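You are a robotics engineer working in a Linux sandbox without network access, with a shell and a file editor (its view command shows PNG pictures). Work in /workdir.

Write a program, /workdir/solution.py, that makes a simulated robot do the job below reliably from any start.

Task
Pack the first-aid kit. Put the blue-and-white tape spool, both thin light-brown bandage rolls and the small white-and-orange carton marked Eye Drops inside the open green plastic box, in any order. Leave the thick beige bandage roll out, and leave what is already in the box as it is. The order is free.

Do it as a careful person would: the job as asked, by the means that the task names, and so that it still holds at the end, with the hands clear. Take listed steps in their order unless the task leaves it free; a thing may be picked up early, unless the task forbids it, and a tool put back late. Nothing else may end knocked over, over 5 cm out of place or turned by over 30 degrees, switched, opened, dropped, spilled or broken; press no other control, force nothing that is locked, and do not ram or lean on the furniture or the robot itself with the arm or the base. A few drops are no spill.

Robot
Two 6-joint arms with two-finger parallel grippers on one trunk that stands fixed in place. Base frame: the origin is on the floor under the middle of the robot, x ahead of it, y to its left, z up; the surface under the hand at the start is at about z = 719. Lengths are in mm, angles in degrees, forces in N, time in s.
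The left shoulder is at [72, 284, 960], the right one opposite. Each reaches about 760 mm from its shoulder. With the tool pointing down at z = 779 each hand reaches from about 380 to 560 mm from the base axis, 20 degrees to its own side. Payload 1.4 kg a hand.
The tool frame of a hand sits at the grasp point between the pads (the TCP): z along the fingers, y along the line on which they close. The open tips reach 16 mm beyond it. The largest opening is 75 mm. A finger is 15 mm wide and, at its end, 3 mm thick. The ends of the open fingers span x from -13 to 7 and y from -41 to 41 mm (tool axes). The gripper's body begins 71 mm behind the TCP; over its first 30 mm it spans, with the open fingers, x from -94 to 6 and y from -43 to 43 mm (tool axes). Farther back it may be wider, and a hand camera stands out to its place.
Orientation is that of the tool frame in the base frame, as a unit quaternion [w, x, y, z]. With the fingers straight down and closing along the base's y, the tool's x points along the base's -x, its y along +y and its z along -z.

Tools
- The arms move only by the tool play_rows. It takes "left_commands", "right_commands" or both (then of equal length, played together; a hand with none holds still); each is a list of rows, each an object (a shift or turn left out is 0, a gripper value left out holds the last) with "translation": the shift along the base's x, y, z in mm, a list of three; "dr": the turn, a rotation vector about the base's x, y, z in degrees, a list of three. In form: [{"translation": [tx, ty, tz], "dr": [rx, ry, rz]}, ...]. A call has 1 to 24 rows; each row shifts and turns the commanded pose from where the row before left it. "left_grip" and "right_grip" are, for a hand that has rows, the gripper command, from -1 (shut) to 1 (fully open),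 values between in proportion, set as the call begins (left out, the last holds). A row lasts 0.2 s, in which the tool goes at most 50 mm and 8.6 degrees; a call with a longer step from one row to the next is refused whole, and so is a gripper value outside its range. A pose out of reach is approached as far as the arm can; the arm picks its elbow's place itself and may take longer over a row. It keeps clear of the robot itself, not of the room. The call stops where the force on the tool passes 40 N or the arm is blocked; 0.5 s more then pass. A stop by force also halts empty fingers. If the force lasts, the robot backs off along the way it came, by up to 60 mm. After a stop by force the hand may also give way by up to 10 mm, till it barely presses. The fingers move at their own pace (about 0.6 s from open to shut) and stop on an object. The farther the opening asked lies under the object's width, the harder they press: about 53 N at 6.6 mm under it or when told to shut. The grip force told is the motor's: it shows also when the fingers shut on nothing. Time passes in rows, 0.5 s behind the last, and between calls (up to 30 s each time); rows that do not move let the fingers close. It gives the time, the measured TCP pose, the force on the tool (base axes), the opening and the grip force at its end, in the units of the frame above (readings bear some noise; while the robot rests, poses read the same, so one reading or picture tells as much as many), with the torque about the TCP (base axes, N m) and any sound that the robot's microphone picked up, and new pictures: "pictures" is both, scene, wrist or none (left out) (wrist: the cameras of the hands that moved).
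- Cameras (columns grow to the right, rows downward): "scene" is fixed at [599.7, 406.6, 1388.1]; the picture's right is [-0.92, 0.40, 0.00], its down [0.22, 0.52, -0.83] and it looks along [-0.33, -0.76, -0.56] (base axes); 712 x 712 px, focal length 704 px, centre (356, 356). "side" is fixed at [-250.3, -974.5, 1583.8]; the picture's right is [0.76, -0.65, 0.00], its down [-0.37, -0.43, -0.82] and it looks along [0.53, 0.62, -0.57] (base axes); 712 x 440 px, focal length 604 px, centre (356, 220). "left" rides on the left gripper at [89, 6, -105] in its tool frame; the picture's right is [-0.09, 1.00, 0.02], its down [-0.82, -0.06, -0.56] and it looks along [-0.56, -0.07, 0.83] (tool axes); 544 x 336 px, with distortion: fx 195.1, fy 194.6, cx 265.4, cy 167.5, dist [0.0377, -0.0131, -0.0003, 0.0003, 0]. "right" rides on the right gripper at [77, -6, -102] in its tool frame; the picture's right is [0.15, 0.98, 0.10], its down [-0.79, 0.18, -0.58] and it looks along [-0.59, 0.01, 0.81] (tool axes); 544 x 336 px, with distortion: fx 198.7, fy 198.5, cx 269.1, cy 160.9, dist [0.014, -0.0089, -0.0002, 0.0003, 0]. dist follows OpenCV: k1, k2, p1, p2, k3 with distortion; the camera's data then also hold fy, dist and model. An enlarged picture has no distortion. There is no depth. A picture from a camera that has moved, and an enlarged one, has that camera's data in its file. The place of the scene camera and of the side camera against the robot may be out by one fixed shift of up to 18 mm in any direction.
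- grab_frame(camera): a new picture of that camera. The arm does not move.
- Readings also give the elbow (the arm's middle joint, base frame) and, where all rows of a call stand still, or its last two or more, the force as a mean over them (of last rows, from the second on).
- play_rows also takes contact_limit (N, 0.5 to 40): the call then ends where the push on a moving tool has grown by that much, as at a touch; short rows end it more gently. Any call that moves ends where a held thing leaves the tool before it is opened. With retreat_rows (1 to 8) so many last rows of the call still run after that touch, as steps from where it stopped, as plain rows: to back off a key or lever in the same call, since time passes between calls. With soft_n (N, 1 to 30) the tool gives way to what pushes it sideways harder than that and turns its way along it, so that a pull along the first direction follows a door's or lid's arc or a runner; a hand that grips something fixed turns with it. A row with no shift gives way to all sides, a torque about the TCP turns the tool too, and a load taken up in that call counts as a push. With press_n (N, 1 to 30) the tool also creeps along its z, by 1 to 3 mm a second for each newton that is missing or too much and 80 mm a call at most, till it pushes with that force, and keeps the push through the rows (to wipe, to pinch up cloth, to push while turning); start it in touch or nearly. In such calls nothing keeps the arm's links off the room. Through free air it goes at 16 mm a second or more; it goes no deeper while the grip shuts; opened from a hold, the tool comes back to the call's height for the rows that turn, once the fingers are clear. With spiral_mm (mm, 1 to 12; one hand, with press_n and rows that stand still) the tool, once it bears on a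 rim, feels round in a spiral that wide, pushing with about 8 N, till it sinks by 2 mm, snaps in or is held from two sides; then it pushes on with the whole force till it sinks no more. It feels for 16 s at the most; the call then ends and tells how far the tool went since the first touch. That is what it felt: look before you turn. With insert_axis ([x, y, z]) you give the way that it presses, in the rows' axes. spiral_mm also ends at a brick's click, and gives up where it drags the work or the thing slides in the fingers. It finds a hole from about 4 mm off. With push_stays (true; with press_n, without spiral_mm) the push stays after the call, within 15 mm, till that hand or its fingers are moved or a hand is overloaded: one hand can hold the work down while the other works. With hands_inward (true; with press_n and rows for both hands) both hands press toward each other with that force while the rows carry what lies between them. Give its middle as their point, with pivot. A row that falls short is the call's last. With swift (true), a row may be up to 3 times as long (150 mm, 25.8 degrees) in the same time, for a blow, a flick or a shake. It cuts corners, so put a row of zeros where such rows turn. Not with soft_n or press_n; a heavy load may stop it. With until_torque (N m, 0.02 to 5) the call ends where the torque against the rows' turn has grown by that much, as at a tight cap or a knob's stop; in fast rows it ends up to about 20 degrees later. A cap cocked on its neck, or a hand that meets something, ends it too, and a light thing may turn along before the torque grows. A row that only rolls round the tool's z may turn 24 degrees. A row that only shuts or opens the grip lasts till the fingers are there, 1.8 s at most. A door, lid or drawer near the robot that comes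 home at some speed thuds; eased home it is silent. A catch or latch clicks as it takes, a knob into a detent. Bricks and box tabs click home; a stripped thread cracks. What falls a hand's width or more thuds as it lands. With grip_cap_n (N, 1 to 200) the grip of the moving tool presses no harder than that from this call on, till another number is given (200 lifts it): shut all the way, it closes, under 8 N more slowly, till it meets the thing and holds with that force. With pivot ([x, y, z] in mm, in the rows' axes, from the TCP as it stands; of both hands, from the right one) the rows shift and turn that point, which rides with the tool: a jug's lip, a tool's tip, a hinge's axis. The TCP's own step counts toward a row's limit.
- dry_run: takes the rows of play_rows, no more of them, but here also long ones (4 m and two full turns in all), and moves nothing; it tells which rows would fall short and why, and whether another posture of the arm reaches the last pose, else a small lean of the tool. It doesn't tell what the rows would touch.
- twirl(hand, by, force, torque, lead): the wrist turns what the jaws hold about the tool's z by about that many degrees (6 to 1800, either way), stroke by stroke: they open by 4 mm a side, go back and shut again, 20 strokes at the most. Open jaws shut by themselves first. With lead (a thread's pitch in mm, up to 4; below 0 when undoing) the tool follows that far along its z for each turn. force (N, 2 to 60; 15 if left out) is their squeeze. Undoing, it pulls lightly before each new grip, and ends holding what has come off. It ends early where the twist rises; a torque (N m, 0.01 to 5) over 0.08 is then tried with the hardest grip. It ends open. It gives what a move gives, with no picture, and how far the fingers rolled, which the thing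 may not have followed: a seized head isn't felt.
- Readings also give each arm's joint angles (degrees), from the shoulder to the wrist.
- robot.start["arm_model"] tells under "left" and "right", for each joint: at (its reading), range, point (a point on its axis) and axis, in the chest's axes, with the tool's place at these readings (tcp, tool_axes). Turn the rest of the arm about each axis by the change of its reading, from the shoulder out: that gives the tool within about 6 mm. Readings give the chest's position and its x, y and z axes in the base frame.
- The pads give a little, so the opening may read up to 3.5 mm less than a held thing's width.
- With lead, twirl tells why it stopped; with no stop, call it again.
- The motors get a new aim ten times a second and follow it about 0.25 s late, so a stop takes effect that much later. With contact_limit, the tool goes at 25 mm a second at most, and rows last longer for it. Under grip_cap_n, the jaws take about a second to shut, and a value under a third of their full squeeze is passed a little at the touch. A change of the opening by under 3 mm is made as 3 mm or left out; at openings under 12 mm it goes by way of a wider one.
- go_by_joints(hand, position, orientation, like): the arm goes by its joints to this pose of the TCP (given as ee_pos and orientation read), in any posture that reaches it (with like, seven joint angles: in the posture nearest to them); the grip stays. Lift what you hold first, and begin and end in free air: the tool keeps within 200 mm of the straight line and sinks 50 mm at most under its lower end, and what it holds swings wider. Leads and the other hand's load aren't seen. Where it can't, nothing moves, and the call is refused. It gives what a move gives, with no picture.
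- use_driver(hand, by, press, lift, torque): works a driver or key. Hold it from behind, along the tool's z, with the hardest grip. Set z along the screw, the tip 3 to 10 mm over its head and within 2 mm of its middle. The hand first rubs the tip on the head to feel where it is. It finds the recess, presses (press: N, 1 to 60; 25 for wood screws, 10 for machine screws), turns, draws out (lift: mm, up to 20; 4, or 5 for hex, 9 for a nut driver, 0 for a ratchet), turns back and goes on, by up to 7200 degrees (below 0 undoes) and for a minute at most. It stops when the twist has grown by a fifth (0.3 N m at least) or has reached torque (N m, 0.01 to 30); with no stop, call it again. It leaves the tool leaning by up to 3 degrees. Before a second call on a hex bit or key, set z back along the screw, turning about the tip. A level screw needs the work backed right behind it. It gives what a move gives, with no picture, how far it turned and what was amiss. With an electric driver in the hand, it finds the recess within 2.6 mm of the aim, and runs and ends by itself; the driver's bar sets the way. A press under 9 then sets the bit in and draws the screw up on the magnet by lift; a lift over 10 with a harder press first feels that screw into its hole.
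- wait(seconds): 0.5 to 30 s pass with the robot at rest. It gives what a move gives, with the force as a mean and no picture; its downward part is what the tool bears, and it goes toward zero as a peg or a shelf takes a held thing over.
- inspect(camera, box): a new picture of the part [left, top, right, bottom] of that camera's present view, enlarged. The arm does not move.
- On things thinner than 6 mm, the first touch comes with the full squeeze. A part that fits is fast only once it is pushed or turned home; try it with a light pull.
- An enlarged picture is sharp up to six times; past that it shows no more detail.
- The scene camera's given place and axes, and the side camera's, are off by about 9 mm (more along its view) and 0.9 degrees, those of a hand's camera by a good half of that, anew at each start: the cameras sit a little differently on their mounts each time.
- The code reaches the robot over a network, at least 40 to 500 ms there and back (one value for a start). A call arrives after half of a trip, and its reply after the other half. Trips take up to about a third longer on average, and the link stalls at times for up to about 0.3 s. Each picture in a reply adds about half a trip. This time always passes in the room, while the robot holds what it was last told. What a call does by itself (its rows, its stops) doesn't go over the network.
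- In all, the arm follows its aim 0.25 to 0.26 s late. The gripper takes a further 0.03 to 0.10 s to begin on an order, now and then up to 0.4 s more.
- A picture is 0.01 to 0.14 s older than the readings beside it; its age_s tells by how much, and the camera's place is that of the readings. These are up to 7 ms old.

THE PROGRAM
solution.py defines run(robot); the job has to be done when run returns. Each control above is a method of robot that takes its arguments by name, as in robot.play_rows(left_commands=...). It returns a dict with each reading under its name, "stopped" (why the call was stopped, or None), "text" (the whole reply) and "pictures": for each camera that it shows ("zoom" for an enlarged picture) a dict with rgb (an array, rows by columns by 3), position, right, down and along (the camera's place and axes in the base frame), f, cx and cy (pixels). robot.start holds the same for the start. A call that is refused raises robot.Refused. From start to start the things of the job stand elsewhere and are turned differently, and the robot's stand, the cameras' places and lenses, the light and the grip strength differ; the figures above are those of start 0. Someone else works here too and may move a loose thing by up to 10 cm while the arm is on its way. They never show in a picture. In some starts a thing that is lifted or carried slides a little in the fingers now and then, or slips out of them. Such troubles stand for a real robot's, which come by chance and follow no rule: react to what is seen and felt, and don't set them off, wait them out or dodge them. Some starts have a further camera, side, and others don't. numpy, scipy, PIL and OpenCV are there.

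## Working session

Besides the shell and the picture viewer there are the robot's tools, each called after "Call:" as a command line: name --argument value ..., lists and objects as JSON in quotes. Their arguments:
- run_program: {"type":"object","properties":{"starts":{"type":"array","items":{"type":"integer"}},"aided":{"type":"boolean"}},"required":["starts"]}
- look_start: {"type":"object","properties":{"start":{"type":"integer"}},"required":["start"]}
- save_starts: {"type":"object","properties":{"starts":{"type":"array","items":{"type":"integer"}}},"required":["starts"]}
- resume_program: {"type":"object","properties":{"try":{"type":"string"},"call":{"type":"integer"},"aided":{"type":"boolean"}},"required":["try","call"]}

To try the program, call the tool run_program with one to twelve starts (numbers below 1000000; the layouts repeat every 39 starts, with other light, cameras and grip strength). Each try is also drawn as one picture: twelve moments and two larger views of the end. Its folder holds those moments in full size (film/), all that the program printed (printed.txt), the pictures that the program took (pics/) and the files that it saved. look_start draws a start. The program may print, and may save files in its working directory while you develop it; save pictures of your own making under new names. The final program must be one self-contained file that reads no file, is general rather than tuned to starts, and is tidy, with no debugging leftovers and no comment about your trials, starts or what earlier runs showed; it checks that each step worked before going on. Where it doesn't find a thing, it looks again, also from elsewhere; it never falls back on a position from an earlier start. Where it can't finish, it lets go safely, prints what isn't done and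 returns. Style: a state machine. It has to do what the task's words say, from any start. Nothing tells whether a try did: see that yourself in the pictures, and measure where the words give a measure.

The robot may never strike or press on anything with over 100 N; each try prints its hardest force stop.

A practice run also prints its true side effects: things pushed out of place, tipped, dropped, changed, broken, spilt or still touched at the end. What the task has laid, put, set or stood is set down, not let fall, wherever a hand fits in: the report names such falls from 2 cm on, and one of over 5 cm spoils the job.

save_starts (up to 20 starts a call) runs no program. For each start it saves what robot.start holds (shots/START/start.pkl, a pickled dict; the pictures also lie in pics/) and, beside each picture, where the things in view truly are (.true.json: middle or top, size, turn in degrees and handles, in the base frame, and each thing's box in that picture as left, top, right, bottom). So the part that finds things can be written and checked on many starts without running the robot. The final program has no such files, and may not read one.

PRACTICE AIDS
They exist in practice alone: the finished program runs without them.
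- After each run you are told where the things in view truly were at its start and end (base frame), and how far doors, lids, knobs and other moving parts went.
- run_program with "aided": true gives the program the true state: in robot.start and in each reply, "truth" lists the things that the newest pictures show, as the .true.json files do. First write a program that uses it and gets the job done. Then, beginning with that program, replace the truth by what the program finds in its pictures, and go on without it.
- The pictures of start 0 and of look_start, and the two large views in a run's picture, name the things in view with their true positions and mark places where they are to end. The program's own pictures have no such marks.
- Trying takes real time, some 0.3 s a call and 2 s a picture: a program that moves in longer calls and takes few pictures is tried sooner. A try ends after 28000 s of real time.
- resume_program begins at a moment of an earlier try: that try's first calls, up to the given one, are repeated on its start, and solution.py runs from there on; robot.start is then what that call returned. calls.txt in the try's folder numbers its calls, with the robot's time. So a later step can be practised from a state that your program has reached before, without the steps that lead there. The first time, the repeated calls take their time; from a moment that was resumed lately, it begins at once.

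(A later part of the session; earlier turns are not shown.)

```bash
cd /workdir && cat src/e_plan.py
```

```text
# ---------------------------------------------------------------- the inside of the box

CELL = 3.0
INSIDE = np.r_[patch(52, 96, 24).reshape(-1, 3) + 20 * UP, LIP[:28:3]]


def beyond_wall(points):
    """How far points (box axes) lie outside the box's tapering wall; below zero inside it."""
    return (block_distance(points[..., :2], BOX_HALF - BOX_CORNER) - BOX_CORNER
            + np.interp(points[..., 2], [0, BOX_HEIGHT], [11, 5]))


class Contents:
    """The height of what lies in the box. A sighting is a view from above and the box's pose in that view."""

    def __init__(self, sightings):
        self.cells = patch(*BOX_HALF, CELL)
        self.first = self.latest = sightings
        self.ground = self.measure(sightings)
        self.laid = np.zeros_like(self.ground)
        self.heights = self.taken = self.distances = None
        self.update(sightings)

    def measure(self, sightings):
        """The heights at which the views agree best, smoothed along rows and columns."""
        levels = np.arange(CELL, BOX_HEIGHT + CELL, CELL)
        bare = [green(view) * ramp(view.yellow, -0.05, 0.05) for view, _ in sightings]
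        cost = np.dstack([self.mismatch(sightings, bare, level) + 0.0006 * level for level in levels])
        jump = np.minimum(0.015 * np.abs(levels[:, None] - levels), 0.45)
        total = np.zeros_like(cost)
        for quarter in range(4):
            carried = 0.0
            for row, summed in zip(np.rot90(cost, quarter), np.rot90(total, quarter)):
                summed += row + carried
                carried = ((row + carried)[:, None] + jump).min(-1)
                carried -= carried.min(-1, keepdims=True)
        heights = ndimage.grey_closing(ndimage.grey_opening(ndimage.median_filter(levels[total.argmin(-1)], 3), 3), 4)
        return np.where(beyond_wall(self.cells) < 0, heights, 0)

    def mismatch(self, sightings, bare, level):
        """How much the views differ at each cell, or show the bare box there, were its top at this height."""
        rows, columns = self.cells.shape[:2]
        plane = lattice(*(span(1.5 * count - 0.5, 1) * CELL / 3 for count in (rows, columns)), [level])[:, :, 0]
        planes = [(view, box.carry(plane)) for view, box in sightings]
        flats = [(view.sample(view.colour, points), view.shows(points)) for view, points in planes]
        cost = sum(0.2 * (view.sample(image, points) > 0.3) * (level > CELL) for (view, points), image in zip(planes, bare))
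        for (one, one_shows), (other, other_shows) in zip(flats, flats[1:] + flats[:1]):
            difference = one - other
            difference -= np.median(difference[::4, ::4], (0, 1))
            difference[..., 2] -= cv2.GaussianBlur(difference[..., 2], (0, 0), 4)
            cost += np.where(one_shows & other_shows, np.minimum(1.5 * np.abs(difference).sum(-1), 0.4), 0.2)
        return cost.reshape(rows, 3, columns, 3).mean((1, 3)) / len(flats)

    def changed(self, sightings, earlier):
        """The cells that look different now, however the views are shifted by a cell."""
        points = self.cells + (ndimage.uniform_filter(self.ground, 7)[..., None] + 18) * UP
        change = 0.0
        for view, box in sightings:
            eye = box.local(view.camera.p)
            old_view, old_box = min(earlier, key=lambda old: length(old[1].local(old[0].camera.p) - eye))
            now = view.sample(cv2.blur(view.colour, (3, 3)), box.carry(points))
            then = old_view.sample(cv2.blur(old_view.colour, (3, 3)), old_box.carry(points))
            now -= np.median(now - then, (0, 1))
            differences = [np.abs(now - np.roll(then, (i, j), (0, 1))) @ [1.5, 1.5, 1] for i in (-1, 0, 1) for j in (-1, 0, 1)]
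            shown = view.shows(box.carry(points)) & old_view.shows(old_box.carry(points))
            change += shown * ndimage.uniform_filter(np.minimum(differences, 0.8), (1, 3, 3)).min(0) / len(sightings)
        return ndimage.binary_opening((change > 0.42) & (beyond_wall(points) < 0), np.ones((5, 5)))

    def record(self, stance, pose):
        """Take note of a thing that was set down in this pose (box axes)."""
        local = pose.level().local(self.cells)[..., :2] / stance.size[:2]
        covered = (length(local) if stance.axis == "z" else np.abs(local).max(-1)) < 0.5
        self.laid[covered] = pose.p[2] + stance.size[2] / 2

    def update(self, sightings):
        """Add what has come into the box; tell the area that has changed since the last update."""
        gain = self.changed(sightings, self.latest).sum() * CELL ** 2
        added = ndimage.binary_erosion(self.changed(sightings, self.first), iterations=2)
        self.latest = sightings
        self.taken = added | (self.laid > 0)
        self.heights = np.maximum(self.ground + 28 * added, self.laid)
        above = np.arange(0, 2 * BOX_HEIGHT, CELL) - self.heights[..., None]
        self.distances = np.where(above > 0, np.minimum(above, ndimage.distance_transform_edt(above > 0, CELL)),
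                                  CELL - ndimage.distance_transform_edt(above <= 0, CELL))
        return gain

    def look_up(self, table, points):
        index = np.moveaxis((points - self.cells[0, 0]) / CELL, -1, 0)
        return ndimage.map_coordinates(table, index[:table.ndim], float, order=1, mode="nearest")

    def resting_places(self, stance):
        """Level poses (box axes) in which a thing fits in, and a cost for each: low, flat, roomy spots are best."""
        half = stance.size / 2
        foot = patch(*half[:2] + 7, CELL).reshape(-1, 3)
        beyond = length(foot) - half[0] if stance.axis == "z" else block_distance(foot[:, :2], half[:2])
        across = np.maximum(np.abs(foot[:, 1]) - 4, 0)
        belly = half[2] - np.sqrt(np.maximum(half[2] ** 2 - across ** 2, 0)) if stance.axis == "x" else 0
        corners = [(foot[:, :2] * signs > half[:2] * [0.3, 0.45]).all(1) & (beyond < 0) for signs in CUBE[::2, :2]]
        x, y, yaw = combinations(span(BOX_HALF[0], 4), span(BOX_HALF[1], 5), np.arange(0, 180, 10)).T
        places = Pose(np.c_[x, y, np.full(len(x), half[2])], turn("Z", yaw))
        room = -beyond_wall(places.carry(stance.body() * [1, 1, 0])).max(1)
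        places, room = places[room > 3], room[room > 3]
        feet = places.carry(foot)
        under = self.look_up(self.heights, feet)
        rest = (under - belly)[:, beyond < 1.5].max(1)
        cramped = (under - belly)[:, beyond < 7].max(1) - rest + 3 * np.maximum(8 - room, 0)
        wobble = np.maximum(rest - np.min([under[:, corner].mean(1) for corner in corners], 0) - 3, 0)
        stacked = ramp(self.look_up(self.taken, feet[:, beyond < 1.5]).mean(1), 0, 0.25)
        proud = np.maximum(rest + stance.size[2] + 5 - BOX_HEIGHT, 0)
        costs = 1.5 * wobble + (1.2 if stance.axis == "x" else 0.3) * rest + 0.3 * cramped + 25 * stacked + 3 * proud
        if not self.taken.any():
            costs -= 0.4 * feet[:, beyond < 0, 1].min(1)    # begin at the far end, to leave the free floor in one piece
        return places.shifted(np.outer(rest, UP)), costs - costs.min()


# ---------------------------------------------------------------- choosing poses for the hand

PITCHES = np.arange(-35, 61, 5.0)
CARRY_HEIGHT = BOX_HEIGHT + 62
TRUNK = Pose(np.array([65.0, 0, 430]), np.eye(3)), np.array([118.0, 450, 432])
CLUTTER_HEIGHT = 48.0


@dataclass
class Grasp:
    thing: Thing
    tool: Pose      # in the base frame
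    grip: Pose      # the tool in the axes of the held thing
    cost: float


def cheapest(costs, surcharge):
    """The index with the least cost plus surcharge(indices), and that sum; the surcharge is reckoned lazily."""
    order = np.argsort(costs)
    best, least = None, np.inf
    for first in range(0, len(order), 1000):
        batch = order[first:first + 1000]
        if costs[batch[0]] >= least:
            break
        total = costs[batch] + surcharge(batch)
        if total.min() < least:
            best, least = batch[total.argmin()], total.min()
    return best, least


def crowding(clearances, wanted, least):
    """A cost for the smallest of each row of clearances: zero from the wanted one up, infinite under the least."""
    clearance = clearances.min(-1)
    return np.where(clearance < least, np.inf, 40 * ramp(clearance, wanted, least) ** 2)


def room_cost(box, points, radii):
    """Keeps the hand off the robot's trunk, and out of the unseen space behind the box."""
    behind = BOX_HALF[1] + 60 - box.local(points)[..., 1]
    return crowding(np.minimum(block_distance(TRUNK[0].local(points), TRUNK[1]), behind) - radii, 30, 5)


def grip_pose(pitch, lean=0.0, height=3.0):
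    """The tool in a thing's axes: fingers pitched toward its x, leaning round its x, pads this high over its middle."""
    axes = turn("XY", lean, 180 - pitch)
    return Pose(np.multiply.outer(height, UP) - axes @ PAD, axes)


def approach_opening(stance):
    return min(stance.size[1] + (16 if stance.axis == "z" else 24), FULL_OPENING)


def plan_grasp(arm, box, thing, neighbours, pitch_costs, like=None):
    """The best way to grip the thing across its y, if there is one."""
    stance = thing.stance
    yaws = np.arange(0, 360, 4 if stance.axis == "z" else 180)
    heights = [3] if stance.axis == "x" else [3, 7, 11]
    yaw, pitch, lean, height = combinations(yaws, np.arange(PITCHES[0], PITCHES[-1], 2.5), span(30, 5), heights).T
    tools = thing.pose.level() @ Pose(np.zeros(3), turn("Z", yaw)) @ grip_pose(pitch, lean, height)
    above = arm.within_reach(tools.shifted(CARRY_HEIGHT * UP), 490)
    costs = (arm.strain(tools) + arm.strain(above) + np.interp(pitch, PITCHES, pitch_costs) + 1.5 * height
             + lean ** 2 * (0.02 if stance.axis == "x" else 0.06) + 0.6 * stance.size[1])
    if like is not None:
        costs += 0.15 * np.minimum(length(to_rotvec(tools.R @ like.R.T)), 40)
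    middles, radii = arm.spheres(approach_opening(stance))
    table = thing.pose.p[2] - stance.size[2] / 2

    def surcharge(batch):
        points = tools[batch].carry(middles)
        local = box.local(points)
        off_box = block_distance(np.maximum(np.stack([beyond_wall(local) + 50, local[..., 2]], -1), 0), [55, BOX_HEIGHT])
        cost = (room_cost(box, points, radii) + crowding(off_box - radii, 22, 0)
                + crowding((points[..., 2] - table - radii) / (1 + radii / 4), 4, 0))
        for other in neighbours:
            cost += np.minimum(crowding(block_distance(other.pose.local(points), other.stance.size / 2) - radii, 6, -3), 60)
        return cost

    best, cost = cheapest(costs, surcharge)
    plan_grasp.dbg = best is not None and np.array([cost, pitch[best], lean[best], height[best]])  #DBG
    return None if best is None else Grasp(thing, tools[best], grip_pose(pitch[best], 0, height[best]), cost)


def plan_set_down(arm, box, contents, stance, places, grip, tips):
    """The best tool pose (box axes) for setting down a thing held with this grip and tipped by one of the tips."""
    places, place_costs = places
    rolls = stance.axis == "x"
    yaw, lean, tip = combinations([0, 180], span(20, 10) if rolls else span(6, 6), tips).T
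    grips = Pose(np.zeros(3), turn("ZXY", yaw, lean, tip)) @ grip
    grip_costs = 0.05 * tip ** 2 + lean ** 2 * (0.01 if rolls else 0.1)
    place, variant = combinations(np.argsort(place_costs)[:4000], np.arange(len(yaw))).T.astype(int)
    middles, radii = arm.spheres(stance.size[1] + 8)

    def surcharge(batch):
        tools = places[place[batch]] @ grips[variant[batch]]
        cost = arm.strain(box @ tools)
        able = np.isfinite(cost)
        local = tools[able].carry(middles)
        outside = beyond_wall(local)
        off_wall = block_distance(np.stack([outside - 5, local[..., 2]], -1), [5, BOX_HEIGHT])
        off_contents = np.where(outside > 0, local[..., 2] - CLUTTER_HEIGHT, contents.look_up(contents.distances, local))
        cost[able] += (room_cost(box, local @ box.R.T + box.p, radii) + crowding(off_wall - radii, 13, 1)
                       + crowding(off_contents - radii, 4, -4))
        return cost

    best, cost = cheapest(place_costs[place] + grip_costs[variant], surcharge)
    return None if best is None else places[place[best]] @ grips[variant[best]], cost


def plan_views(arm, box, points, height, orbits):
    """Tool poses that all show the points from high up, swung round them by the orbits (sideways and outward)."""
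    middle = points.mean(0)
    swing = heading(middle - arm.base)
    swings = [turn("ZXYZ", swing, sideways, outward, -swing) for sideways, outward in orbits]
    swings = [Pose(middle - axes @ middle, axes) for axes in swings]
    back, aside, yaw, lean, pitch = combinations(np.arange(0, 240, 30), span(30, 30), span(105, 15), span(30, 10),
                                                 np.arange(-30, 36, 5)).T
    axes = turn("ZXY", swing + yaw, lean, 180 - pitch)
    eyes = np.r_[middle[:2], box.p[2] + height] + np.c_[-back, aside] @ turn("Z", swing).T[:2]
    tools = Pose(eyes - axes @ arm.eye.p, axes)
    costs = (0.15 * length((eyes - middle) @ box.R * [3, 1, 0]) + 0.05 * np.abs(lean) + 0.05 * np.abs(yaw)
             + np.max([arm.strain(swung @ tools) for swung in swings], 0))
    middles, radii = arm.spheres(FULL_OPENING)

    def surcharge(batch):
        cost = 0.0
        for swung in swings:
            moved = swung @ tools[batch]
            hand = moved.carry(middles)
            cost += (300 * (1 - arm.sight.shows(moved.inverse().carry(points)).mean(1)) + room_cost(box, hand, radii)
                     + crowding(hand[..., 2] - radii - box.p[2] - BOX_HEIGHT, 50, 35))
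        return cost / len(swings)

    best, _ = cheapest(costs, surcharge)
    return [] if best is None else [swung @ tools[best] for swung in swings]


def plan_parking(arm, box):
    """A folded pose in front of the arm's own shoulder, swung inward if the space behind the box calls for it."""
    swing = arm.outward * np.arange(0, -61, -10)
    tools = Pose(arm.base + turn("Z", swing) @ [200, 0, 30], turn("ZY", swing, 180))
    middles, radii = arm.spheres(FULL_OPENING)
    excess = (box.local(tools.carry(middles))[..., 1] + radii).max(1) - BOX_HALF[1]
    return tools[np.maximum(excess, 0).argmin()]
```

```bash
cd /workdir && cat src/d_arm.py src/a_geometry.py src/z_debug.py
```

```text
# ---------------------------------------------------------------- the arms

FULL_OPENING = 75.0
PAD = np.array([-2.0, 0, 7])                # the middle between the gripping pads, in tool axes
WRIST = np.array([-44.0, 0, -166.4])
UPPER_ARM, FOREARM, WRIST_LINK, SHOULDER_OFFSET = 264.0, 252.3, 74.0, 20.0
LONGEST_STRETCH = UPPER_ARM + FOREARM - 1.5
SWING, PITCH, YAW, TWIST, STRETCH, SLOPE = range(6)
FINGER_FRONT = 7.0
FINGER = np.array([[16, -6, 3], [-12, -30, 7], [-36, -56, 16], [-53, -97, 24], [-85, -97, 24.0]])  # z, back, thickness


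def finger_outline(opening):
    """Points along the fingers' edges as the hand camera sees them, and the edges' directions, in tool axes."""
    corners = np.array([[7, 20.9, -48], [7, 6.5, -14], [7, 1, 15], [7, 0.2, 16], [-6, 0.8, 16], [-7, 0, 15],
                        [-28.4, 0.5, -12], [-47.5, 1.5, -36]]) + [0, opening / 2, 0]
    edges = np.array([(start + (end - start) * (k + 0.5) / count, end - start)
                      for start, end, count in zip(corners, corners[1:], (10, 10, 0, 2, 0, 10, 6))
                      for k in range(count)])
    return np.r_[edges[:, 0], edges[:, 0] * [1, -1, 1]], np.r_[-edges[:, 1], edges[:, 1] * [1, -1, 1]]


def hand_pieces(opening, margin=1.5):
    """Convex pieces, in tool axes, that cover what the hand camera sees of the hand."""
    pieces = [combinations([-100, 10], [-48, 48], [-50, -90])]
    for side in (1, -1):
        for sections in zip(FINGER, FINGER[1:]):
            pieces.append(np.concatenate([
                combinations([back - margin, FINGER_FRONT + margin],
                             side * (opening / 2 + np.array([-margin, thickness + margin])), [z + margin])
                for z, back, thickness in sections]))
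    return pieces


class Arm:
    """One arm with its gripper and camera. Poses are the tool's true ones, as far as the cameras have shown them."""

    def __init__(self, robot, side):
        self.robot, self.side = robot, side
        self.outward = 1 if side == "left" else -1
        self.base = np.array([60.0, 300 * self.outward, 960])
        self.lean = np.zeros(3)             # how the tool is turned against its reading, in the arm's plane's axes
        self.take(robot.start)
        self.aim = self.home = self.read
        self.slack = 0.0                    # how far the tool trails its aim when it sinks freely
        view = View(robot.start["pictures"][side])
        self.mount = self.read.inverse() @ view.camera
        self.eye = self.calibrate(view)
        self.sight = self.mounted(view, ORIGIN)
        self.sight.free = ndimage.minimum_filter(view.free, 15, mode="constant")

    # ---- sensing

    def take(self, reply):
        self.read = Pose(np.array(reply[self.side + "_ee_pos"], float),
                         Rotation.from_quat(np.roll(reply[self.side + "_orientation"], -1)).as_matrix())
        self.opening = reply[self.side + "_opening"]

    def leaned(self, pose, sign):
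        return Pose(pose.p, from_rotvec(turn("Z", heading(pose.p - self.base)) @ (sign * self.lean)) @ pose.R)

    @property
    def pose(self):
        return self.leaned(self.read, 1)

    def calibrate(self, view):
        """The camera's true pose in tool axes, measured on the fingers that it sees."""
        points, tangents = finger_outline(self.opening)
        view.camera = self.mount
        normals = view.across(points, tangents)
        tool, support = fit(view, -4 * view.light, lambda at: (at.carry(points), normals), ORIGIN,
                            [8, 8, 8, 0.01, 0.01, 0.01], (14, 8, 4, 2, 2))
        return tool.inverse() @ self.mount if support > 0.5 else self.mount

    def mounted(self, view, tool):
        view.camera = tool @ self.eye
        for piece in hand_pieces(self.opening):
            view.hide(tool.carry(piece))
        return view

    def look(self):
        view = View(self.robot.grab_frame(camera=self.side)["pictures"][self.side])
        self.read = view.camera @ self.mount.inverse()
        self.read.R = Rotation.from_matrix(self.read.R).as_matrix()
        return self.mounted(view, self.pose)

    # ---- shape and reach

    def spheres(self, opening):
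        """Middles (tool axes) and radii of spheres that stand for the fingers, the hand and its camera."""
        rows = []
        for z in np.linspace(FINGER[0, 0], FINGER[-1, 0], 12):
            back, thickness = (np.interp(-z, -FINGER[:, 0], FINGER[:, k]) for k in (1, 2))
            wide = max(opening / 2 + thickness, 43 if z < -60 else 0)
            rows += [(x, y, z, 0) for x in np.linspace(back, FINGER_FRONT, 2 + int(-back / 35)) for y in (-wide, wide)]
        camera = self.eye.carry(np.array([0, 0, -14.0]))
        rows += [(FINGER_FRONT, y, z, 0) for y in (-22, 0, 22) for z in (-62, -85)]
        rows += [(*point, 7) for point in np.linspace([-16, 0, camera[2]], camera, 9)[:-1]]
        rows += [(WRIST[0], 0, z, 29) for z in (-100, -140, -180)] + [(*camera, 18)]
        return np.array(rows)[:, :3], np.array(rows)[:, 3]

    def posture(self, pose):
        """The arm's swing, the tool's pitch, yaw and twist, and the stretch and slope from shoulder to wrist."""
        pose = self.leaned(pose, -1)
        wrist = pose.p + pose.R @ WRIST - self.base
        swing = heading(wrist)
        axes = turn("Z", -swing) @ pose.R
        pitch = np.arctan2(axes[..., 0, 2], axes[..., 2, 2]) % (2 * np.pi)
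        yaw = -np.arcsin(np.clip(axes[..., 1, 2], -1, 1))
        twist = np.arctan2(axes[..., 1, 0], axes[..., 1, 1])
        out = length(wrist[..., :2]) - SHOULDER_OFFSET - WRIST_LINK * np.sin(pitch)
        rise = wrist[..., 2] - WRIST_LINK * np.cos(pitch)
        slope = np.degrees(np.arctan2(out, rise))
        return np.stack([swing, *np.degrees([pitch, yaw, twist]), np.hypot(out, rise), slope], -1)

    def pose_at(self, posture, lift=0.0):
        """The tool's pose in a posture, swung up round the shoulder by the lift."""
        rise = posture[STRETCH] * np.cos(np.radians(posture[SLOPE])) + lift
        out = SHOULDER_OFFSET + np.sqrt(max(posture[STRETCH] ** 2 - rise ** 2, 0))
        wrist = turn("Z", posture[SWING]) @ ([out, 0, rise] + WRIST_LINK * turn("Y", posture[PITCH])[:, 2])
        axes = turn("ZYXZ", *posture[:STRETCH])
        return self.leaned(Pose(self.base + wrist - axes @ WRIST, axes), 1)

    def strain(self, pose):
        """A cost that grows toward the limits of the arm's reach and joints, and is infinite beyond them."""
        _, pitch, _, twist, stretch, slope = np.moveaxis(self.posture(pose), -1, 0)
        inner = np.arccos(np.clip((stretch ** 2 + FOREARM ** 2 - UPPER_ARM ** 2) / (2 * stretch * FOREARM), -1, 1))
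        bend = pitch - slope - np.degrees(inner) - 13.8
        possible = (stretch < LONGEST_STRETCH) & (stretch > 130) & (np.abs(bend) < 85) & (np.abs(twist) < 112)
        cost = 12 * ramp(stretch, 490, LONGEST_STRETCH) ** 3 + 4 * ramp(np.abs(twist), 60, 112) ** 2
        return np.where(possible, cost, np.inf)

    def within_reach(self, pose, stretch):
        """The pose, drawn toward the shoulder as far as is needed to reach it with this stretch."""
        for _ in range(3):
            posture = self.posture(pose)
            excess = np.maximum(posture[..., STRETCH, None] - stretch, 0)
            pose = pose.shifted(-excess * turn("Z", posture[..., SWING])[..., 0])
        return pose

    # ---- moving

    def play(self, rows, **options):
        """Play rows; tell whether they ran to their end."""
        for first in range(0, len(rows), 24):
            reply = self.robot.play_rows(**{self.side + "_commands": rows[first:first + 24]}, **options)
            self.take(reply)
            if reply["stopped"]:
                self.aim = self.read
                return False
        return True

    def move(self, goal, step=25.0):
        """Ease the arm's aim along a straight line, turning the tool the way that its joints allow."""
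        start = self.leaned(self.aim, 1)
        first, last = self.posture(start)[:STRETCH], self.posture(goal)[:STRETCH]
        count = int(max(length(goal.p - start.p) / step, np.abs(last - first).sum() / 5.3)) + 3
        rows = []
        for share in np.sin(np.linspace(0, np.pi / 2, count + 1)[1:]) ** 2:
            aim = Pose(start.p + share * (goal.p - start.p), turn("ZYXZ", *first + share * (last - first)))
            aim.p = self.within_reach(self.leaned(aim, 1), LONGEST_STRETCH + 2).p
            rows.append({"translation": (aim.p - self.aim.p).tolist(), "dr": to_rotvec(aim.R @ self.aim.R.T).tolist()})
            self.aim = aim
        done = self.play(rows)
        if length(self.aim.p - self.read.p) > 50 or length(to_rotvec(self.aim.R @ self.read.R.T)) > 9:
            self.aim, done = self.read, False
        return done

    def lack(self, goal):
        """What the posture lacks of the goal's, leaving out the slope, which only sets the height."""
        lack = self.posture(goal) - self.posture(self.pose)
        lack[STRETCH] -= np.clip(lack[STRETCH], -0.8, 0.8)
        lack[SLOPE] = 0
        return lack

    def steer(self, goal, drop):
        """Make up for friction joint by joint, which keeps the joints from upsetting each other, and sink a little."""
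        return self.move(self.pose_at(self.posture(self.leaned(self.aim, 1)) + 0.8 * self.lack(goal), -drop), step=6)

    def trim(self, goal):
        """Line the tool up with the way that leads down to the goal."""
        for _ in range(4):
            if length(self.pose_at(self.posture(self.pose) + self.lack(goal)).p - self.read.p) < 3:
                break
            if not self.steer(goal, 0):
                return False
        return True

    def hover(self, goal, height):
        """Come down through free air to about this height over the goal."""
        done = self.move(self.pose_at(self.posture(goal), height + 24), 12) and self.trim(goal) and self.steer(goal, 28)
        self.slack = self.read.p[2] - self.aim.p[2]
        return done

    def lower(self, goal, height, step):
        """Sink in steps to this height over the goal; tell whether the tool got there or something bore it first."""
        while self.read.p[2] > goal.p[2] + height + 1:
            before = self.read.p[2]
            asked = np.clip(0.8 * (before - goal.p[2] - height), 2, step)
            if not self.steer(goal, asked):
                return False
            trail, followed = self.read.p[2] - self.aim.p[2], (before - self.read.p[2]) / asked
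            if trail > self.slack + 9 and followed < 0.4:
                return False
            if followed > 0.8:
                self.slack += 0.3 * (trail - self.slack)
        return True

    def lift(self, height):
        """Raise the aim by this much, along the way that the tool came down."""
        aim = self.leaned(self.aim, 1)
        return self.move(aim.shifted((self.pose_at(self.posture(aim), 50).p - aim.p) * height / 50), step=12)

    def open(self, opening):
        if abs(self.opening - opening) > 3:
            self.play([{}], **{self.side + "_grip": float(np.clip(2 * opening / FULL_OPENING - 1, -1, 1))})

    def close(self, squeeze):
        self.play([{}] * 6, grip_cap_n=squeeze, **{self.side + "_grip": -1.0})
"""Pack the tape spool, the two thin bandage rolls and the eye-drop carton into the green first-aid box.

The fixed cameras tell roughly where the box and the things are. The hand camera measures each thing against the
fingers before it is gripped, and maps what lies in the box so that each thing is set down on a level, free spot.
Lengths are in mm, angles in degrees, forces in N.
"""
from collections import Counter
from dataclasses import dataclass
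from enum import Enum, auto
from functools import cached_property

import cv2
import numpy as np
from scipy import ndimage
from scipy.spatial.transform import Rotation

UP = np.array([0.0, 0.0, 1.0])


# ---------------------------------------------------------------- geometry

def from_rotvec(vector):
    return Rotation.from_rotvec(vector, degrees=True).as_matrix()


def to_rotvec(matrix):
    return Rotation.from_matrix(matrix).as_rotvec(degrees=True)


def turn(axes, *angles):
    """Rotation matrices for successive turns about the moving axes; the angles may be arrays."""
    matrix = np.eye(3)
    for axis, angle in zip(axes, angles):
        matrix = matrix @ from_rotvec(np.multiply.outer(angle, np.eye(3)["XYZ".index(axis)]))
    return matrix


def length(vector):
    return np.linalg.norm(vector, axis=-1)


def heading(vector):
    return np.degrees(np.arctan2(vector[..., 1], vector[..., 0]))


def ramp(value, zero, one):
    return np.clip((value - zero) / (one - zero), 0, 1)


def span(half, step):
    """Evenly spaced values from -half to half, with zero among them."""
    return np.arange(-(half // step), half // step + 1) * float(step)


def lattice(*axes):
    """All combinations of the given values, as an array with one vector at each place."""
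    return np.stack(np.meshgrid(*axes, indexing="ij"), -1).astype(float)


def combinations(*axes):
    return lattice(*axes).reshape(-1, len(axes))


def patch(half_x, half_y, step):
    """A level, centred grid of points."""
    return lattice(span(half_x, step), span(half_y, step), [0])[:, :, 0]


def rounded_rectangle(half_x, half_y, radius, z):
    """Points on the edge of a level rectangle with round corners."""
    angle = np.linspace(0, np.pi / 2, 7)
    corner = np.c_[half_x + radius * (np.cos(angle) - 1), half_y + radius * (np.sin(angle) - 1), np.full(7, z)]
    return np.concatenate([corner * [i, j, 1] for i in (1, -1) for j in (1, -1)])


def cylinder(radius, low, high):
    return np.concatenate([rounded_rectangle(radius, radius, radius, z) for z in (low, high)])


def block_distance(points, half):
    """Signed distance from a centred block (or rectangle) with these half sizes."""
    over = np.abs(points) - half
    return length(np.maximum(over, 0)) + np.minimum(over.max(-1), 0)


@dataclass
class Pose:
    """A place p and axes R, or a whole array of them."""
    p: np.ndarray
    R: np.ndarray

    def __matmul__(self, other):
        return Pose(self.p + (self.R @ other.p[..., None])[..., 0], self.R @ other.R)

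    def __getitem__(self, index):
        return Pose(self.p[index], self.R[index])

    def inverse(self):
        back = np.swapaxes(self.R, -1, -2)
        return Pose(-(back @ self.p[..., None])[..., 0], back)

    def carry(self, points):
        """Points given in this frame, expressed in the outer frame."""
        return points @ np.swapaxes(self.R, -1, -2) + (self.p[:, None] if self.p.ndim > 1 else self.p)

    def local(self, points):
        return (points - self.p) @ self.R

    def shifted(self, shift):
        return Pose(self.p + shift, self.R)

    def level(self):
        return Pose(self.p, turn("Z", heading(self.R[:, 0])))


ORIGIN = Pose(np.zeros(3), np.eye(3))
import pickle, time, traceback
np.set_printoptions(precision=1, suppress=True, linewidth=250, floatmode='fixed', legacy='1.25')
LOG = []
def say(*a):
    print(*[round(float(x), 2) if isinstance(x, (float, np.floating)) else x for x in a], file=open('log.txt', 'a'))
Packing.note = lambda self, *a: say('   #', *a)
class Spy:
    def __init__(s, r): s.r = r; s.start = r.start; s.Refused = r.Refused; s.job = None; s.n = 0; s.state = ''
    def __getattr__(s, name):
        def call(**kw):
            r = getattr(s.r, name)(**kw); s.n += 1; j = s.job
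            if name == 'play_rows':
                h = 'left' if 'left_commands' in kw else 'right'; a = j.arm if j.arm.side == h else j.idle
                extra = [l for l in r['text'].split('\n') if l and not l.startswith(('left_', 'right_', 't:', 'chest', 'truth', 'left joints', 'right joints', 'stopped in'))]
                say(f"  {s.n} {h[0]} t={r['t']} n={len(kw[h+'_commands'])} p={np.array(r[h+'_ee_pos'])} lag={a.aim.p-r[h+'_ee_pos']} F={np.array(r[h+'_ft_force'])} o={r[h+'_opening']} g={r[h+'_gripper_force']}",
                    *[f'{k}={v:.2f}' for k, v in kw.items() if 'commands' not in k], ('STOP ' + str(r['stopped'])) if r['stopped'] else '', ' | '.join(extra)[:400])
                LOG.append(dict(n=s.n, state=s.state, side=h, q=r[h+'_joint angles'], aim=(a.aim.p, a.aim.R), p=r[h+'_ee_pos'], F=r[h+'_ft_force']))
            for cam, pic in (r.get('pictures') or {}).items():
                say(f'  {s.n} picture {cam}')
                P = lambda x: None if x is None else (x.p.copy(), x.R.copy())
                LOG.append(dict(n=s.n, state=s.state, cam=cam, pic=pic, truth=r.get('truth'), eye=P(j.arm.eye), mount=P(j.arm.mount), lean=j.arm.lean.copy(), open=j.arm.opening,
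                                box=P(j.box), kind=j.thing and j.thing.kind.name, stance=j.thing and j.thing.stance.size, thing=j.thing and P(j.thing.pose), grip=P(j.hold and j.hold.grip)))
            return r
        return call
def _wrap(name):
    f = getattr(Packing, name, None)
    def g(self):
        self.robot.state = name; t = time.process_time(); say('==', name, self.thing.kind.name if self.thing else '')
        r = f(self)
        if name == 'scan_box' and self.contents: say('   # lean', self.arm.lean, 'box', self.box.p); LOG.append(dict(n=self.robot.n, state='map', H=self.contents.heights, G=self.contents.ground))
        if name == 'survey': say('   # leads', [(t.kind.name[:4], round(t.score, 2), t.pose.p) for t in self.leads])
        say('   cpu', time.process_time() - t)
        return r
    setattr(Packing, name, g)
for _s in State: _wrap(_s.name.lower())
def run(robot):
    spy = Spy(robot); spy.job = Packing(spy)
    try: spy.job.run()
    except Exception: say(traceback.format_exc()); print(traceback.format_exc()[-600:])
    pickle.dump(dict(log=LOG, start={k: v for k, v in robot.start.items()}), open('log.pkl', 'wb'))
```

```bash
cd /workdir && cat src/b_vision.py src/c_things.py
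```

```text
# ---------------------------------------------------------------- pictures

class View:
    """An undistorted picture, its camera, and its colours as logarithmic ratios that shading leaves alone."""

    def __init__(self, picture):
        self.camera = Pose(np.array(picture["position"], float),
                           np.array([picture["right"], picture["down"], picture["along"]], float).T)
        self.f = picture["f"]
        self.centre = np.array([picture["cx"], picture["cy"]]) - 0.5
        self.rgb = picture["rgb"]
        if "dist" in picture:
            ideal = np.array([[self.f, 0, picture["cx"]], [0, self.f, picture["cy"]], [0, 0, 1]])
            lens = ideal.copy()
            lens[1, 1] = picture["fy"]
            maps = cv2.initUndistortRectifyMap(lens, np.array(picture["dist"]), None, ideal,
                                               self.rgb.shape[1::-1], cv2.CV_32FC1)
            self.rgb = cv2.remap(self.rgb, *maps, cv2.INTER_LINEAR, borderMode=cv2.BORDER_REPLICATE)
        log = np.log(cv2.GaussianBlur(self.rgb.astype(np.float32), (0, 0), 0.8) + 6)
        self.colour = np.dstack([log[..., 0] - log[..., 1], log[..., 1] - log[..., 2], log.mean(-1)])
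        self.colour -= np.median(self.colour[::4, ::4], (0, 1))
        self.red, self.yellow, self.light = np.moveaxis(self.colour, -1, 0)
        self.free = np.ones(self.light.shape, np.float32)

    def balance(self, points):
        """Reckon the colours from the commonest one at these points, if enough of them show."""
        colours = self.sample(cv2.blur(self.colour, (5, 5)), points)[self.shows(points)]
        if len(colours) > 30:
            alike = length((colours[:, None] - colours) * [1, 1, 0.05]) < 0.03
            self.colour -= np.median(colours[alike[alike.sum(1).argmax()]], 0)

    def depth(self, points):
        return (points - self.camera.p) @ self.camera.R[:, 2]

    def project(self, points):
        local = self.camera.local(points)
        return self.f * local[..., :2] / np.maximum(local[..., 2:], 1) + self.centre

    def sample(self, image, points):
        """The image's values where a two-dimensional array of points appears."""
        pixels = self.project(points).astype(np.float32)
        return cv2.remap(image, pixels[..., 0], pixels[..., 1], cv2.INTER_LINEAR)

    def shows(self, points):
        return self.sample(self.free, points) > 0.99

    def silhouette(self, points):
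        """The pixels that the convex body round these points covers."""
        mask = np.zeros(self.free.shape, np.uint8)
        pixels = self.project(points[self.depth(points) > 10])
        if len(pixels) > 2:
            cv2.fillConvexPoly(mask, cv2.convexHull(pixels.round().astype(np.int32)), 1)
        return mask > 0

    def hide(self, points):
        self.free[self.silhouette(points)] = 0

    def across(self, points, tangents):
        """Unit vectors across both the line of sight and an edge that runs through the points."""
        normals = np.cross(tangents, points - self.camera.p)
        return normals / length(normals)[:, None]

    def outline(self, body, count=60):
        """Evenly spread points on the outline of a convex body, and their outward normals."""
        order = cv2.convexHull(self.project(body).astype(np.float32), returnPoints=False)[:, 0]
        corners = body[np.r_[order, order[0]]]
        sides = np.diff(corners, axis=0)
        rays = corners[1:] - self.camera.p
        run = np.r_[0, np.cumsum(length(np.cross(sides, rays)) / length(rays) + 1e-9)]
        at = (np.arange(count) + 0.5) * run[-1] / count
        side = np.searchsorted(run, at) - 1
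        points = corners[side] + sides[side] * ((at - run[side]) / np.diff(run)[side])[:, None]
        return points, self.across(points, sides[side])


def find_edges(view, image, points, normals, reach):
    """How far out from each point the image (any of its channels) drops most, by how much, and if the spot shows."""
    half, width = 15, 5
    steps = span(half + width, 1) * reach / half
    lines = points[:, None] + normals[:, None] * steps[:, None]
    side = np.arange(1, width + 1)
    drop = ndimage.correlate1d(np.atleast_3d(view.sample(image, lines)), np.r_[side, 0, -side[::-1]] / side.sum(), 1)
    shown = ndimage.minimum_filter1d(view.shows(lines), 2 * width + 1, axis=1)[:, width:-width]
    drop, steps = drop.max(-1)[:, width:-width] * shown, steps[width:-width]
    best = (np.tanh(drop / 2) * (1 - 0.4 * (steps / reach) ** 2))[:, 1:-1].argmax(1) + 1
    before, peak, after = (drop[np.arange(len(best)), best + k] for k in (-1, 0, 1))
    between = np.clip(0.5 * (before - after) / np.minimum(before - 2 * peak + after, -1e-6), -1, 1)
    return steps[best] + between * reach / half, peak, shown[:, half]


def fit(view, image, outline, pose, slack, reaches, prior=None):
    """Move a pose until outline(pose) lies on the image's edges; also tell the share of it that then does.

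    slack tells how far the three coordinates and three angles may stray from the prior, in the prior's axes.
    """
    prior = prior or pose
    stiffness = np.diag(np.array(slack, float) ** -2)
    for reach in reaches:
        points, normals = outline(pose)
        offset, strength, shown = find_edges(view, image, points, normals, reach)
        found = shown & (strength > 0.3)
        slope = np.c_[normals @ prior.R, np.radians(np.cross(points - pose.p, normals)) @ prior.R]
        strayed = np.r_[prior.local(pose.p), to_rotvec(prior.R.T @ pose.R)]
        step = np.zeros(6)
        for scale in (0.5, 0.25, 0.17, 0.12, 0.12):
            weighted = slope.T * (found / (1 + ((offset - slope @ step) / max(reach * scale, 0.5)) ** 2))
            step = np.linalg.solve(weighted @ slope + stiffness, weighted @ offset - stiffness @ strayed)
        pose = Pose(pose.p + prior.R @ step[:3], from_rotvec(prior.R @ step[3:]) @ pose.R)
    close = np.abs(offset - slope @ step) < 0.8 + 0.7 * view.depth(points) / view.f
    return pose, (found & close).sum() / max(shown.sum(), 0.7 * len(shown))
# ---------------------------------------------------------------- the things and their looks

def brown(view):
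    """How much each pixel is of this colour, from 0 to 1, in a view balanced on the table; likewise below."""
    return (ramp(view.yellow, 0.005, 0.08) * ramp(view.yellow, 0.4, 0.3)
            * ramp(np.abs(view.red - 0.04), 0.13, 0.07) * ramp(view.light, -1.8, -1.3))


def white(view):
    return (ramp(view.yellow, 0, -0.05) * ramp(view.yellow, -0.3, -0.2)
            * ramp(np.abs(view.red + 0.02), 0.12, 0.06) * ramp(view.light, -1.2, -0.8))


def orange(view):
    return ramp(view.red, 0.06, 0.22) * ramp(view.yellow, -0.1, 0.03) * ramp(view.light, -1.2, -0.7)


def navy(view):
    return ramp(view.yellow, -0.3, -0.6) * ramp(view.red / np.minimum(view.yellow, -0.3), 0.9, 0.7)


def green(view):
    return ramp(view.yellow - view.red, 0.08, 0.9) * ramp(view.red, 0, -0.1) * ramp(view.yellow, -0.6, -0.3)


@dataclass(eq=False)
class Stance:
    """One way in which a thing can lie, in level axes through its middle."""
    size: np.ndarray
    marked: np.ndarray      # the convex part whose outline stands out in pictures
    period: int             # the turn on the table after which it looks the same
    axis: str = ""          # the axis that it is round about, if any

    @cached_property
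    def turned(self):
        """The same stance of a block, in axes that are turned by a quarter."""
        other = Stance(self.size[[1, 0, 2]], self.marked[:, [1, 0, 2]], self.period)
        other.turned = self
        return other

    def body(self):
        half = self.size / 2
        if self.axis == "z":
            return cylinder(half[0], -half[2], half[2])
        if self.axis == "x":
            return cylinder(half[2], -half[0], half[0])[:, ::-1]
        return CUBE * half


@dataclass(eq=False)
class Kind:
    name: str
    count: int
    squeeze: float
    colours: dict           # colour -> the least share of the marked part that has it
    contrast: object        # view -> image that drops at the outline
    stances: tuple
    shading: tuple = ()     # gains with which brightness marks the outline from close by


@dataclass(eq=False)
class Thing:
    kind: Kind
    stance: Stance
    pose: Pose
    score: float = 0.0

    def ways(self):
        """The thing, described once for each direction (its y) in which it can be gripped."""
        if self.stance.axis:
            return [self]
        return [self, Thing(self.kind, self.stance.turned, Pose(self.pose.p, self.pose.R @ turn("Z", 90)), self.score)]


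CUBE = combinations([-1, 1], [-1, 1], [-1, 1])
FLANGE = cylinder(19.7, 11.5, 13)
ROLL = Kind("bandage roll", 2, 12, {brown: 0.8}, lambda view: 1.3 * brown(view),
            (Stance(np.array([79, 28, 28.0]), cylinder(14, -39.5, 39.5)[:, ::-1], 180, "x"),), (2, -2))
CARTON = Kind("eye-drop carton", 1, 7, {white: 0.4, orange: 0.06}, lambda view: view.colour * np.float32([5, -14, 3]),
              (Stance(np.array([56, 31, 30.0]), CUBE * [27.8, 15.2, 15], 180),
               Stance(np.array([31, 30, 56.0]), CUBE * [15.2, 15, 27.8], 90)))
SPOOL = Kind("tape spool", 1, 12, {navy: 0.5}, lambda view: 1.3 * navy(view),
             (Stance(np.array([39, 39, 26.0]), FLANGE, 1, "z"),
              Stance(np.array([26, 39, 39.0]), FLANGE[:, ::-1], 360, "x")))
KINDS = (ROLL, CARTON, SPOOL)

BOX_HALF = np.array([72.5, 118.5])
BOX_HEIGHT = 74.0
BOX_CORNER = 32.0
LIP = np.r_[rounded_rectangle(*BOX_HALF - 0.5, BOX_CORNER, BOX_HEIGHT),
            rounded_rectangle(*BOX_HALF, BOX_CORNER, BOX_HEIGHT - 5)]


def coloured_spots(view, colours, centre, radius, size):
    """The places round the centre, at its height, where patches of this size have all the colours; best first."""
    plane = patch(radius, radius, 3) + centre
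    flats = [view.sample(image * view.free, plane) / share for image, share in colours]
    amount = np.prod([np.tanh(ndimage.gaussian_filter(flat, size / 12, mode="constant")) for flat in flats], 0)
    peaks = (amount == ndimage.maximum_filter(amount, size // 3)) & (amount > 0.15)
    return plane[peaks][np.argsort(-amount[peaks])]


def best_match(view, image, marked, period, spot, reach):
    """The pose near the spot at which the image drops all along the marked part's outline, and how well it does."""
    shifts = patch(reach, reach, 4).reshape(-1, 1, 3)
    best, pose = -np.inf, None
    for yaw in np.arange(0, period, np.degrees(7 / length(marked[:, :2]).max())):
        trial = Pose(spot, turn("Z", yaw))
        facing, sight = trial.R @ marked.mean(0), view.camera.p - spot
        if length(facing) > 1 and facing @ sight < 0.3 * length(facing) * length(sight):
            continue
        points, normals = view.outline(trial.carry(marked), 32)
        inner, outer = points - 3 * normals + shifts, points + 3 * normals + shifts
        drop = np.atleast_3d(view.sample(image, inner) - view.sample(image, outer)).max(-1)
        score = np.where(view.shows(inner) & view.shows(outer), np.clip(drop, -0.5, 1), 0.3).mean(1)
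        if score.max() > best:
            best, pose = score.max(), trial.shifted(shifts[score.argmax(), 0])
    return pose, best


def colour_match(view, colours, body):
    """From 0 to 1: the body is filled with these colours, and they don't simply go on all round it."""
    inside = view.silhouette(body) & (view.free > 0)
    points, normals = view.outline(body)
    ring = points + normals * np.array([4, 6, 8])[:, None, None]
    shown = view.shows(ring)
    if not inside.any() or shown.mean() < 0.5:
        return 0.0
    within = np.array([image[inside].mean() for image, _ in colours])
    around = np.array([view.sample(image, ring)[shown].mean() for image, _ in colours])
    shares = np.minimum(within / [share for _, share in colours], 1)
    return shares.prod() * min(within.sum() / 0.65, 1) * (1 - 0.5 * ramp((around / (within + 1e-3)).min(), 0.3, 0.7))


def find_things(view, kind, centre, radius, height_slack):
    """All that looks like this kind within the radius of a point on the table, the best first."""
    colours = [(colour(view), share) for colour, share in kind.colours.items()]
    image = kind.contrast(view)
    soft = cv2.GaussianBlur(image, (0, 0), 0.8)
    things = []
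    for spot in [centre, *coloured_spots(view, colours, centre + 20 * UP, radius, 50)[:6 + radius // 12]]:
        for stance in kind.stances:
            spot = np.r_[spot[:2], centre[2] + stance.size[2] / 2]
            pose, match = best_match(view, soft, stance.marked, stance.period, spot, max(24, 0.46 * stance.size[0]))
            if match < 0.3:
                continue
            pose, support = fit(view, image, lambda at: view.outline(at.carry(stance.marked)), pose,
                                [20, 20, height_slack, 1, 1, 15], (7, 5, 4, 4))
            score = (match + support) / 2 * colour_match(view, colours, pose.carry(stance.marked))
            things.append(Thing(kind, stance, pose, score if stance is kind.stances[0] else 0.85 * score))
            things[-1].dbg = (match, support, colour_match(view, colours, pose.carry(stance.marked)))  #DBG
    things.sort(key=lambda thing: -thing.score)
    return [thing for k, thing in enumerate(things) if all(length(thing.pose.p - o.pose.p) > 24 for o in things[:k])]


def refine(view, thing):
    """The thing's pose, fitted to a close picture in which it must show nearly where expected, and how well it fits."""
    image = np.dstack([thing.kind.contrast(view)] + [view.light * gain for gain in thing.kind.shading])
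    return fit(view, image, lambda at: view.outline(at.carry(thing.stance.marked)), thing.pose,
               [1.5, 3, 1.5, 1, 1, 2], (7, 5, 3, 3))


def fit_box(view, box, slack, reaches=(24, 14, 8, 4, 4)):
    return fit(view, 5 * green(view), lambda at: view.outline(at.carry(LIP), 160), box, slack, reaches)


def find_box(view, centre, radius, slack):
    """The box's pose (on the table under its middle, y along it and away from the robot) and how well it fits."""
    image = green(view)
    best, box = 0.0, None
    for spot in coloured_spots(view, [(image, 0.5)], centre + BOX_HEIGHT / 2 * UP, radius, 180)[:2]:
        pose, _ = best_match(view, 4 * image, LIP, 180, np.r_[spot[:2], centre[2]], 130)
        pose, support = fit_box(view, pose, slack)
        if support > best:
            best, box = support, pose if pose.R[:2, 1] @ pose.p[:2] > 0 else Pose(pose.p, pose.R @ turn("Z", 180))
    return box, best


def bare_table(box):
    """Points on the stretch of table between the robot and the box."""
    return box.level().carry(patch(170, 150, 12) + [0, -BOX_HALF[1] - 200, 0])
```

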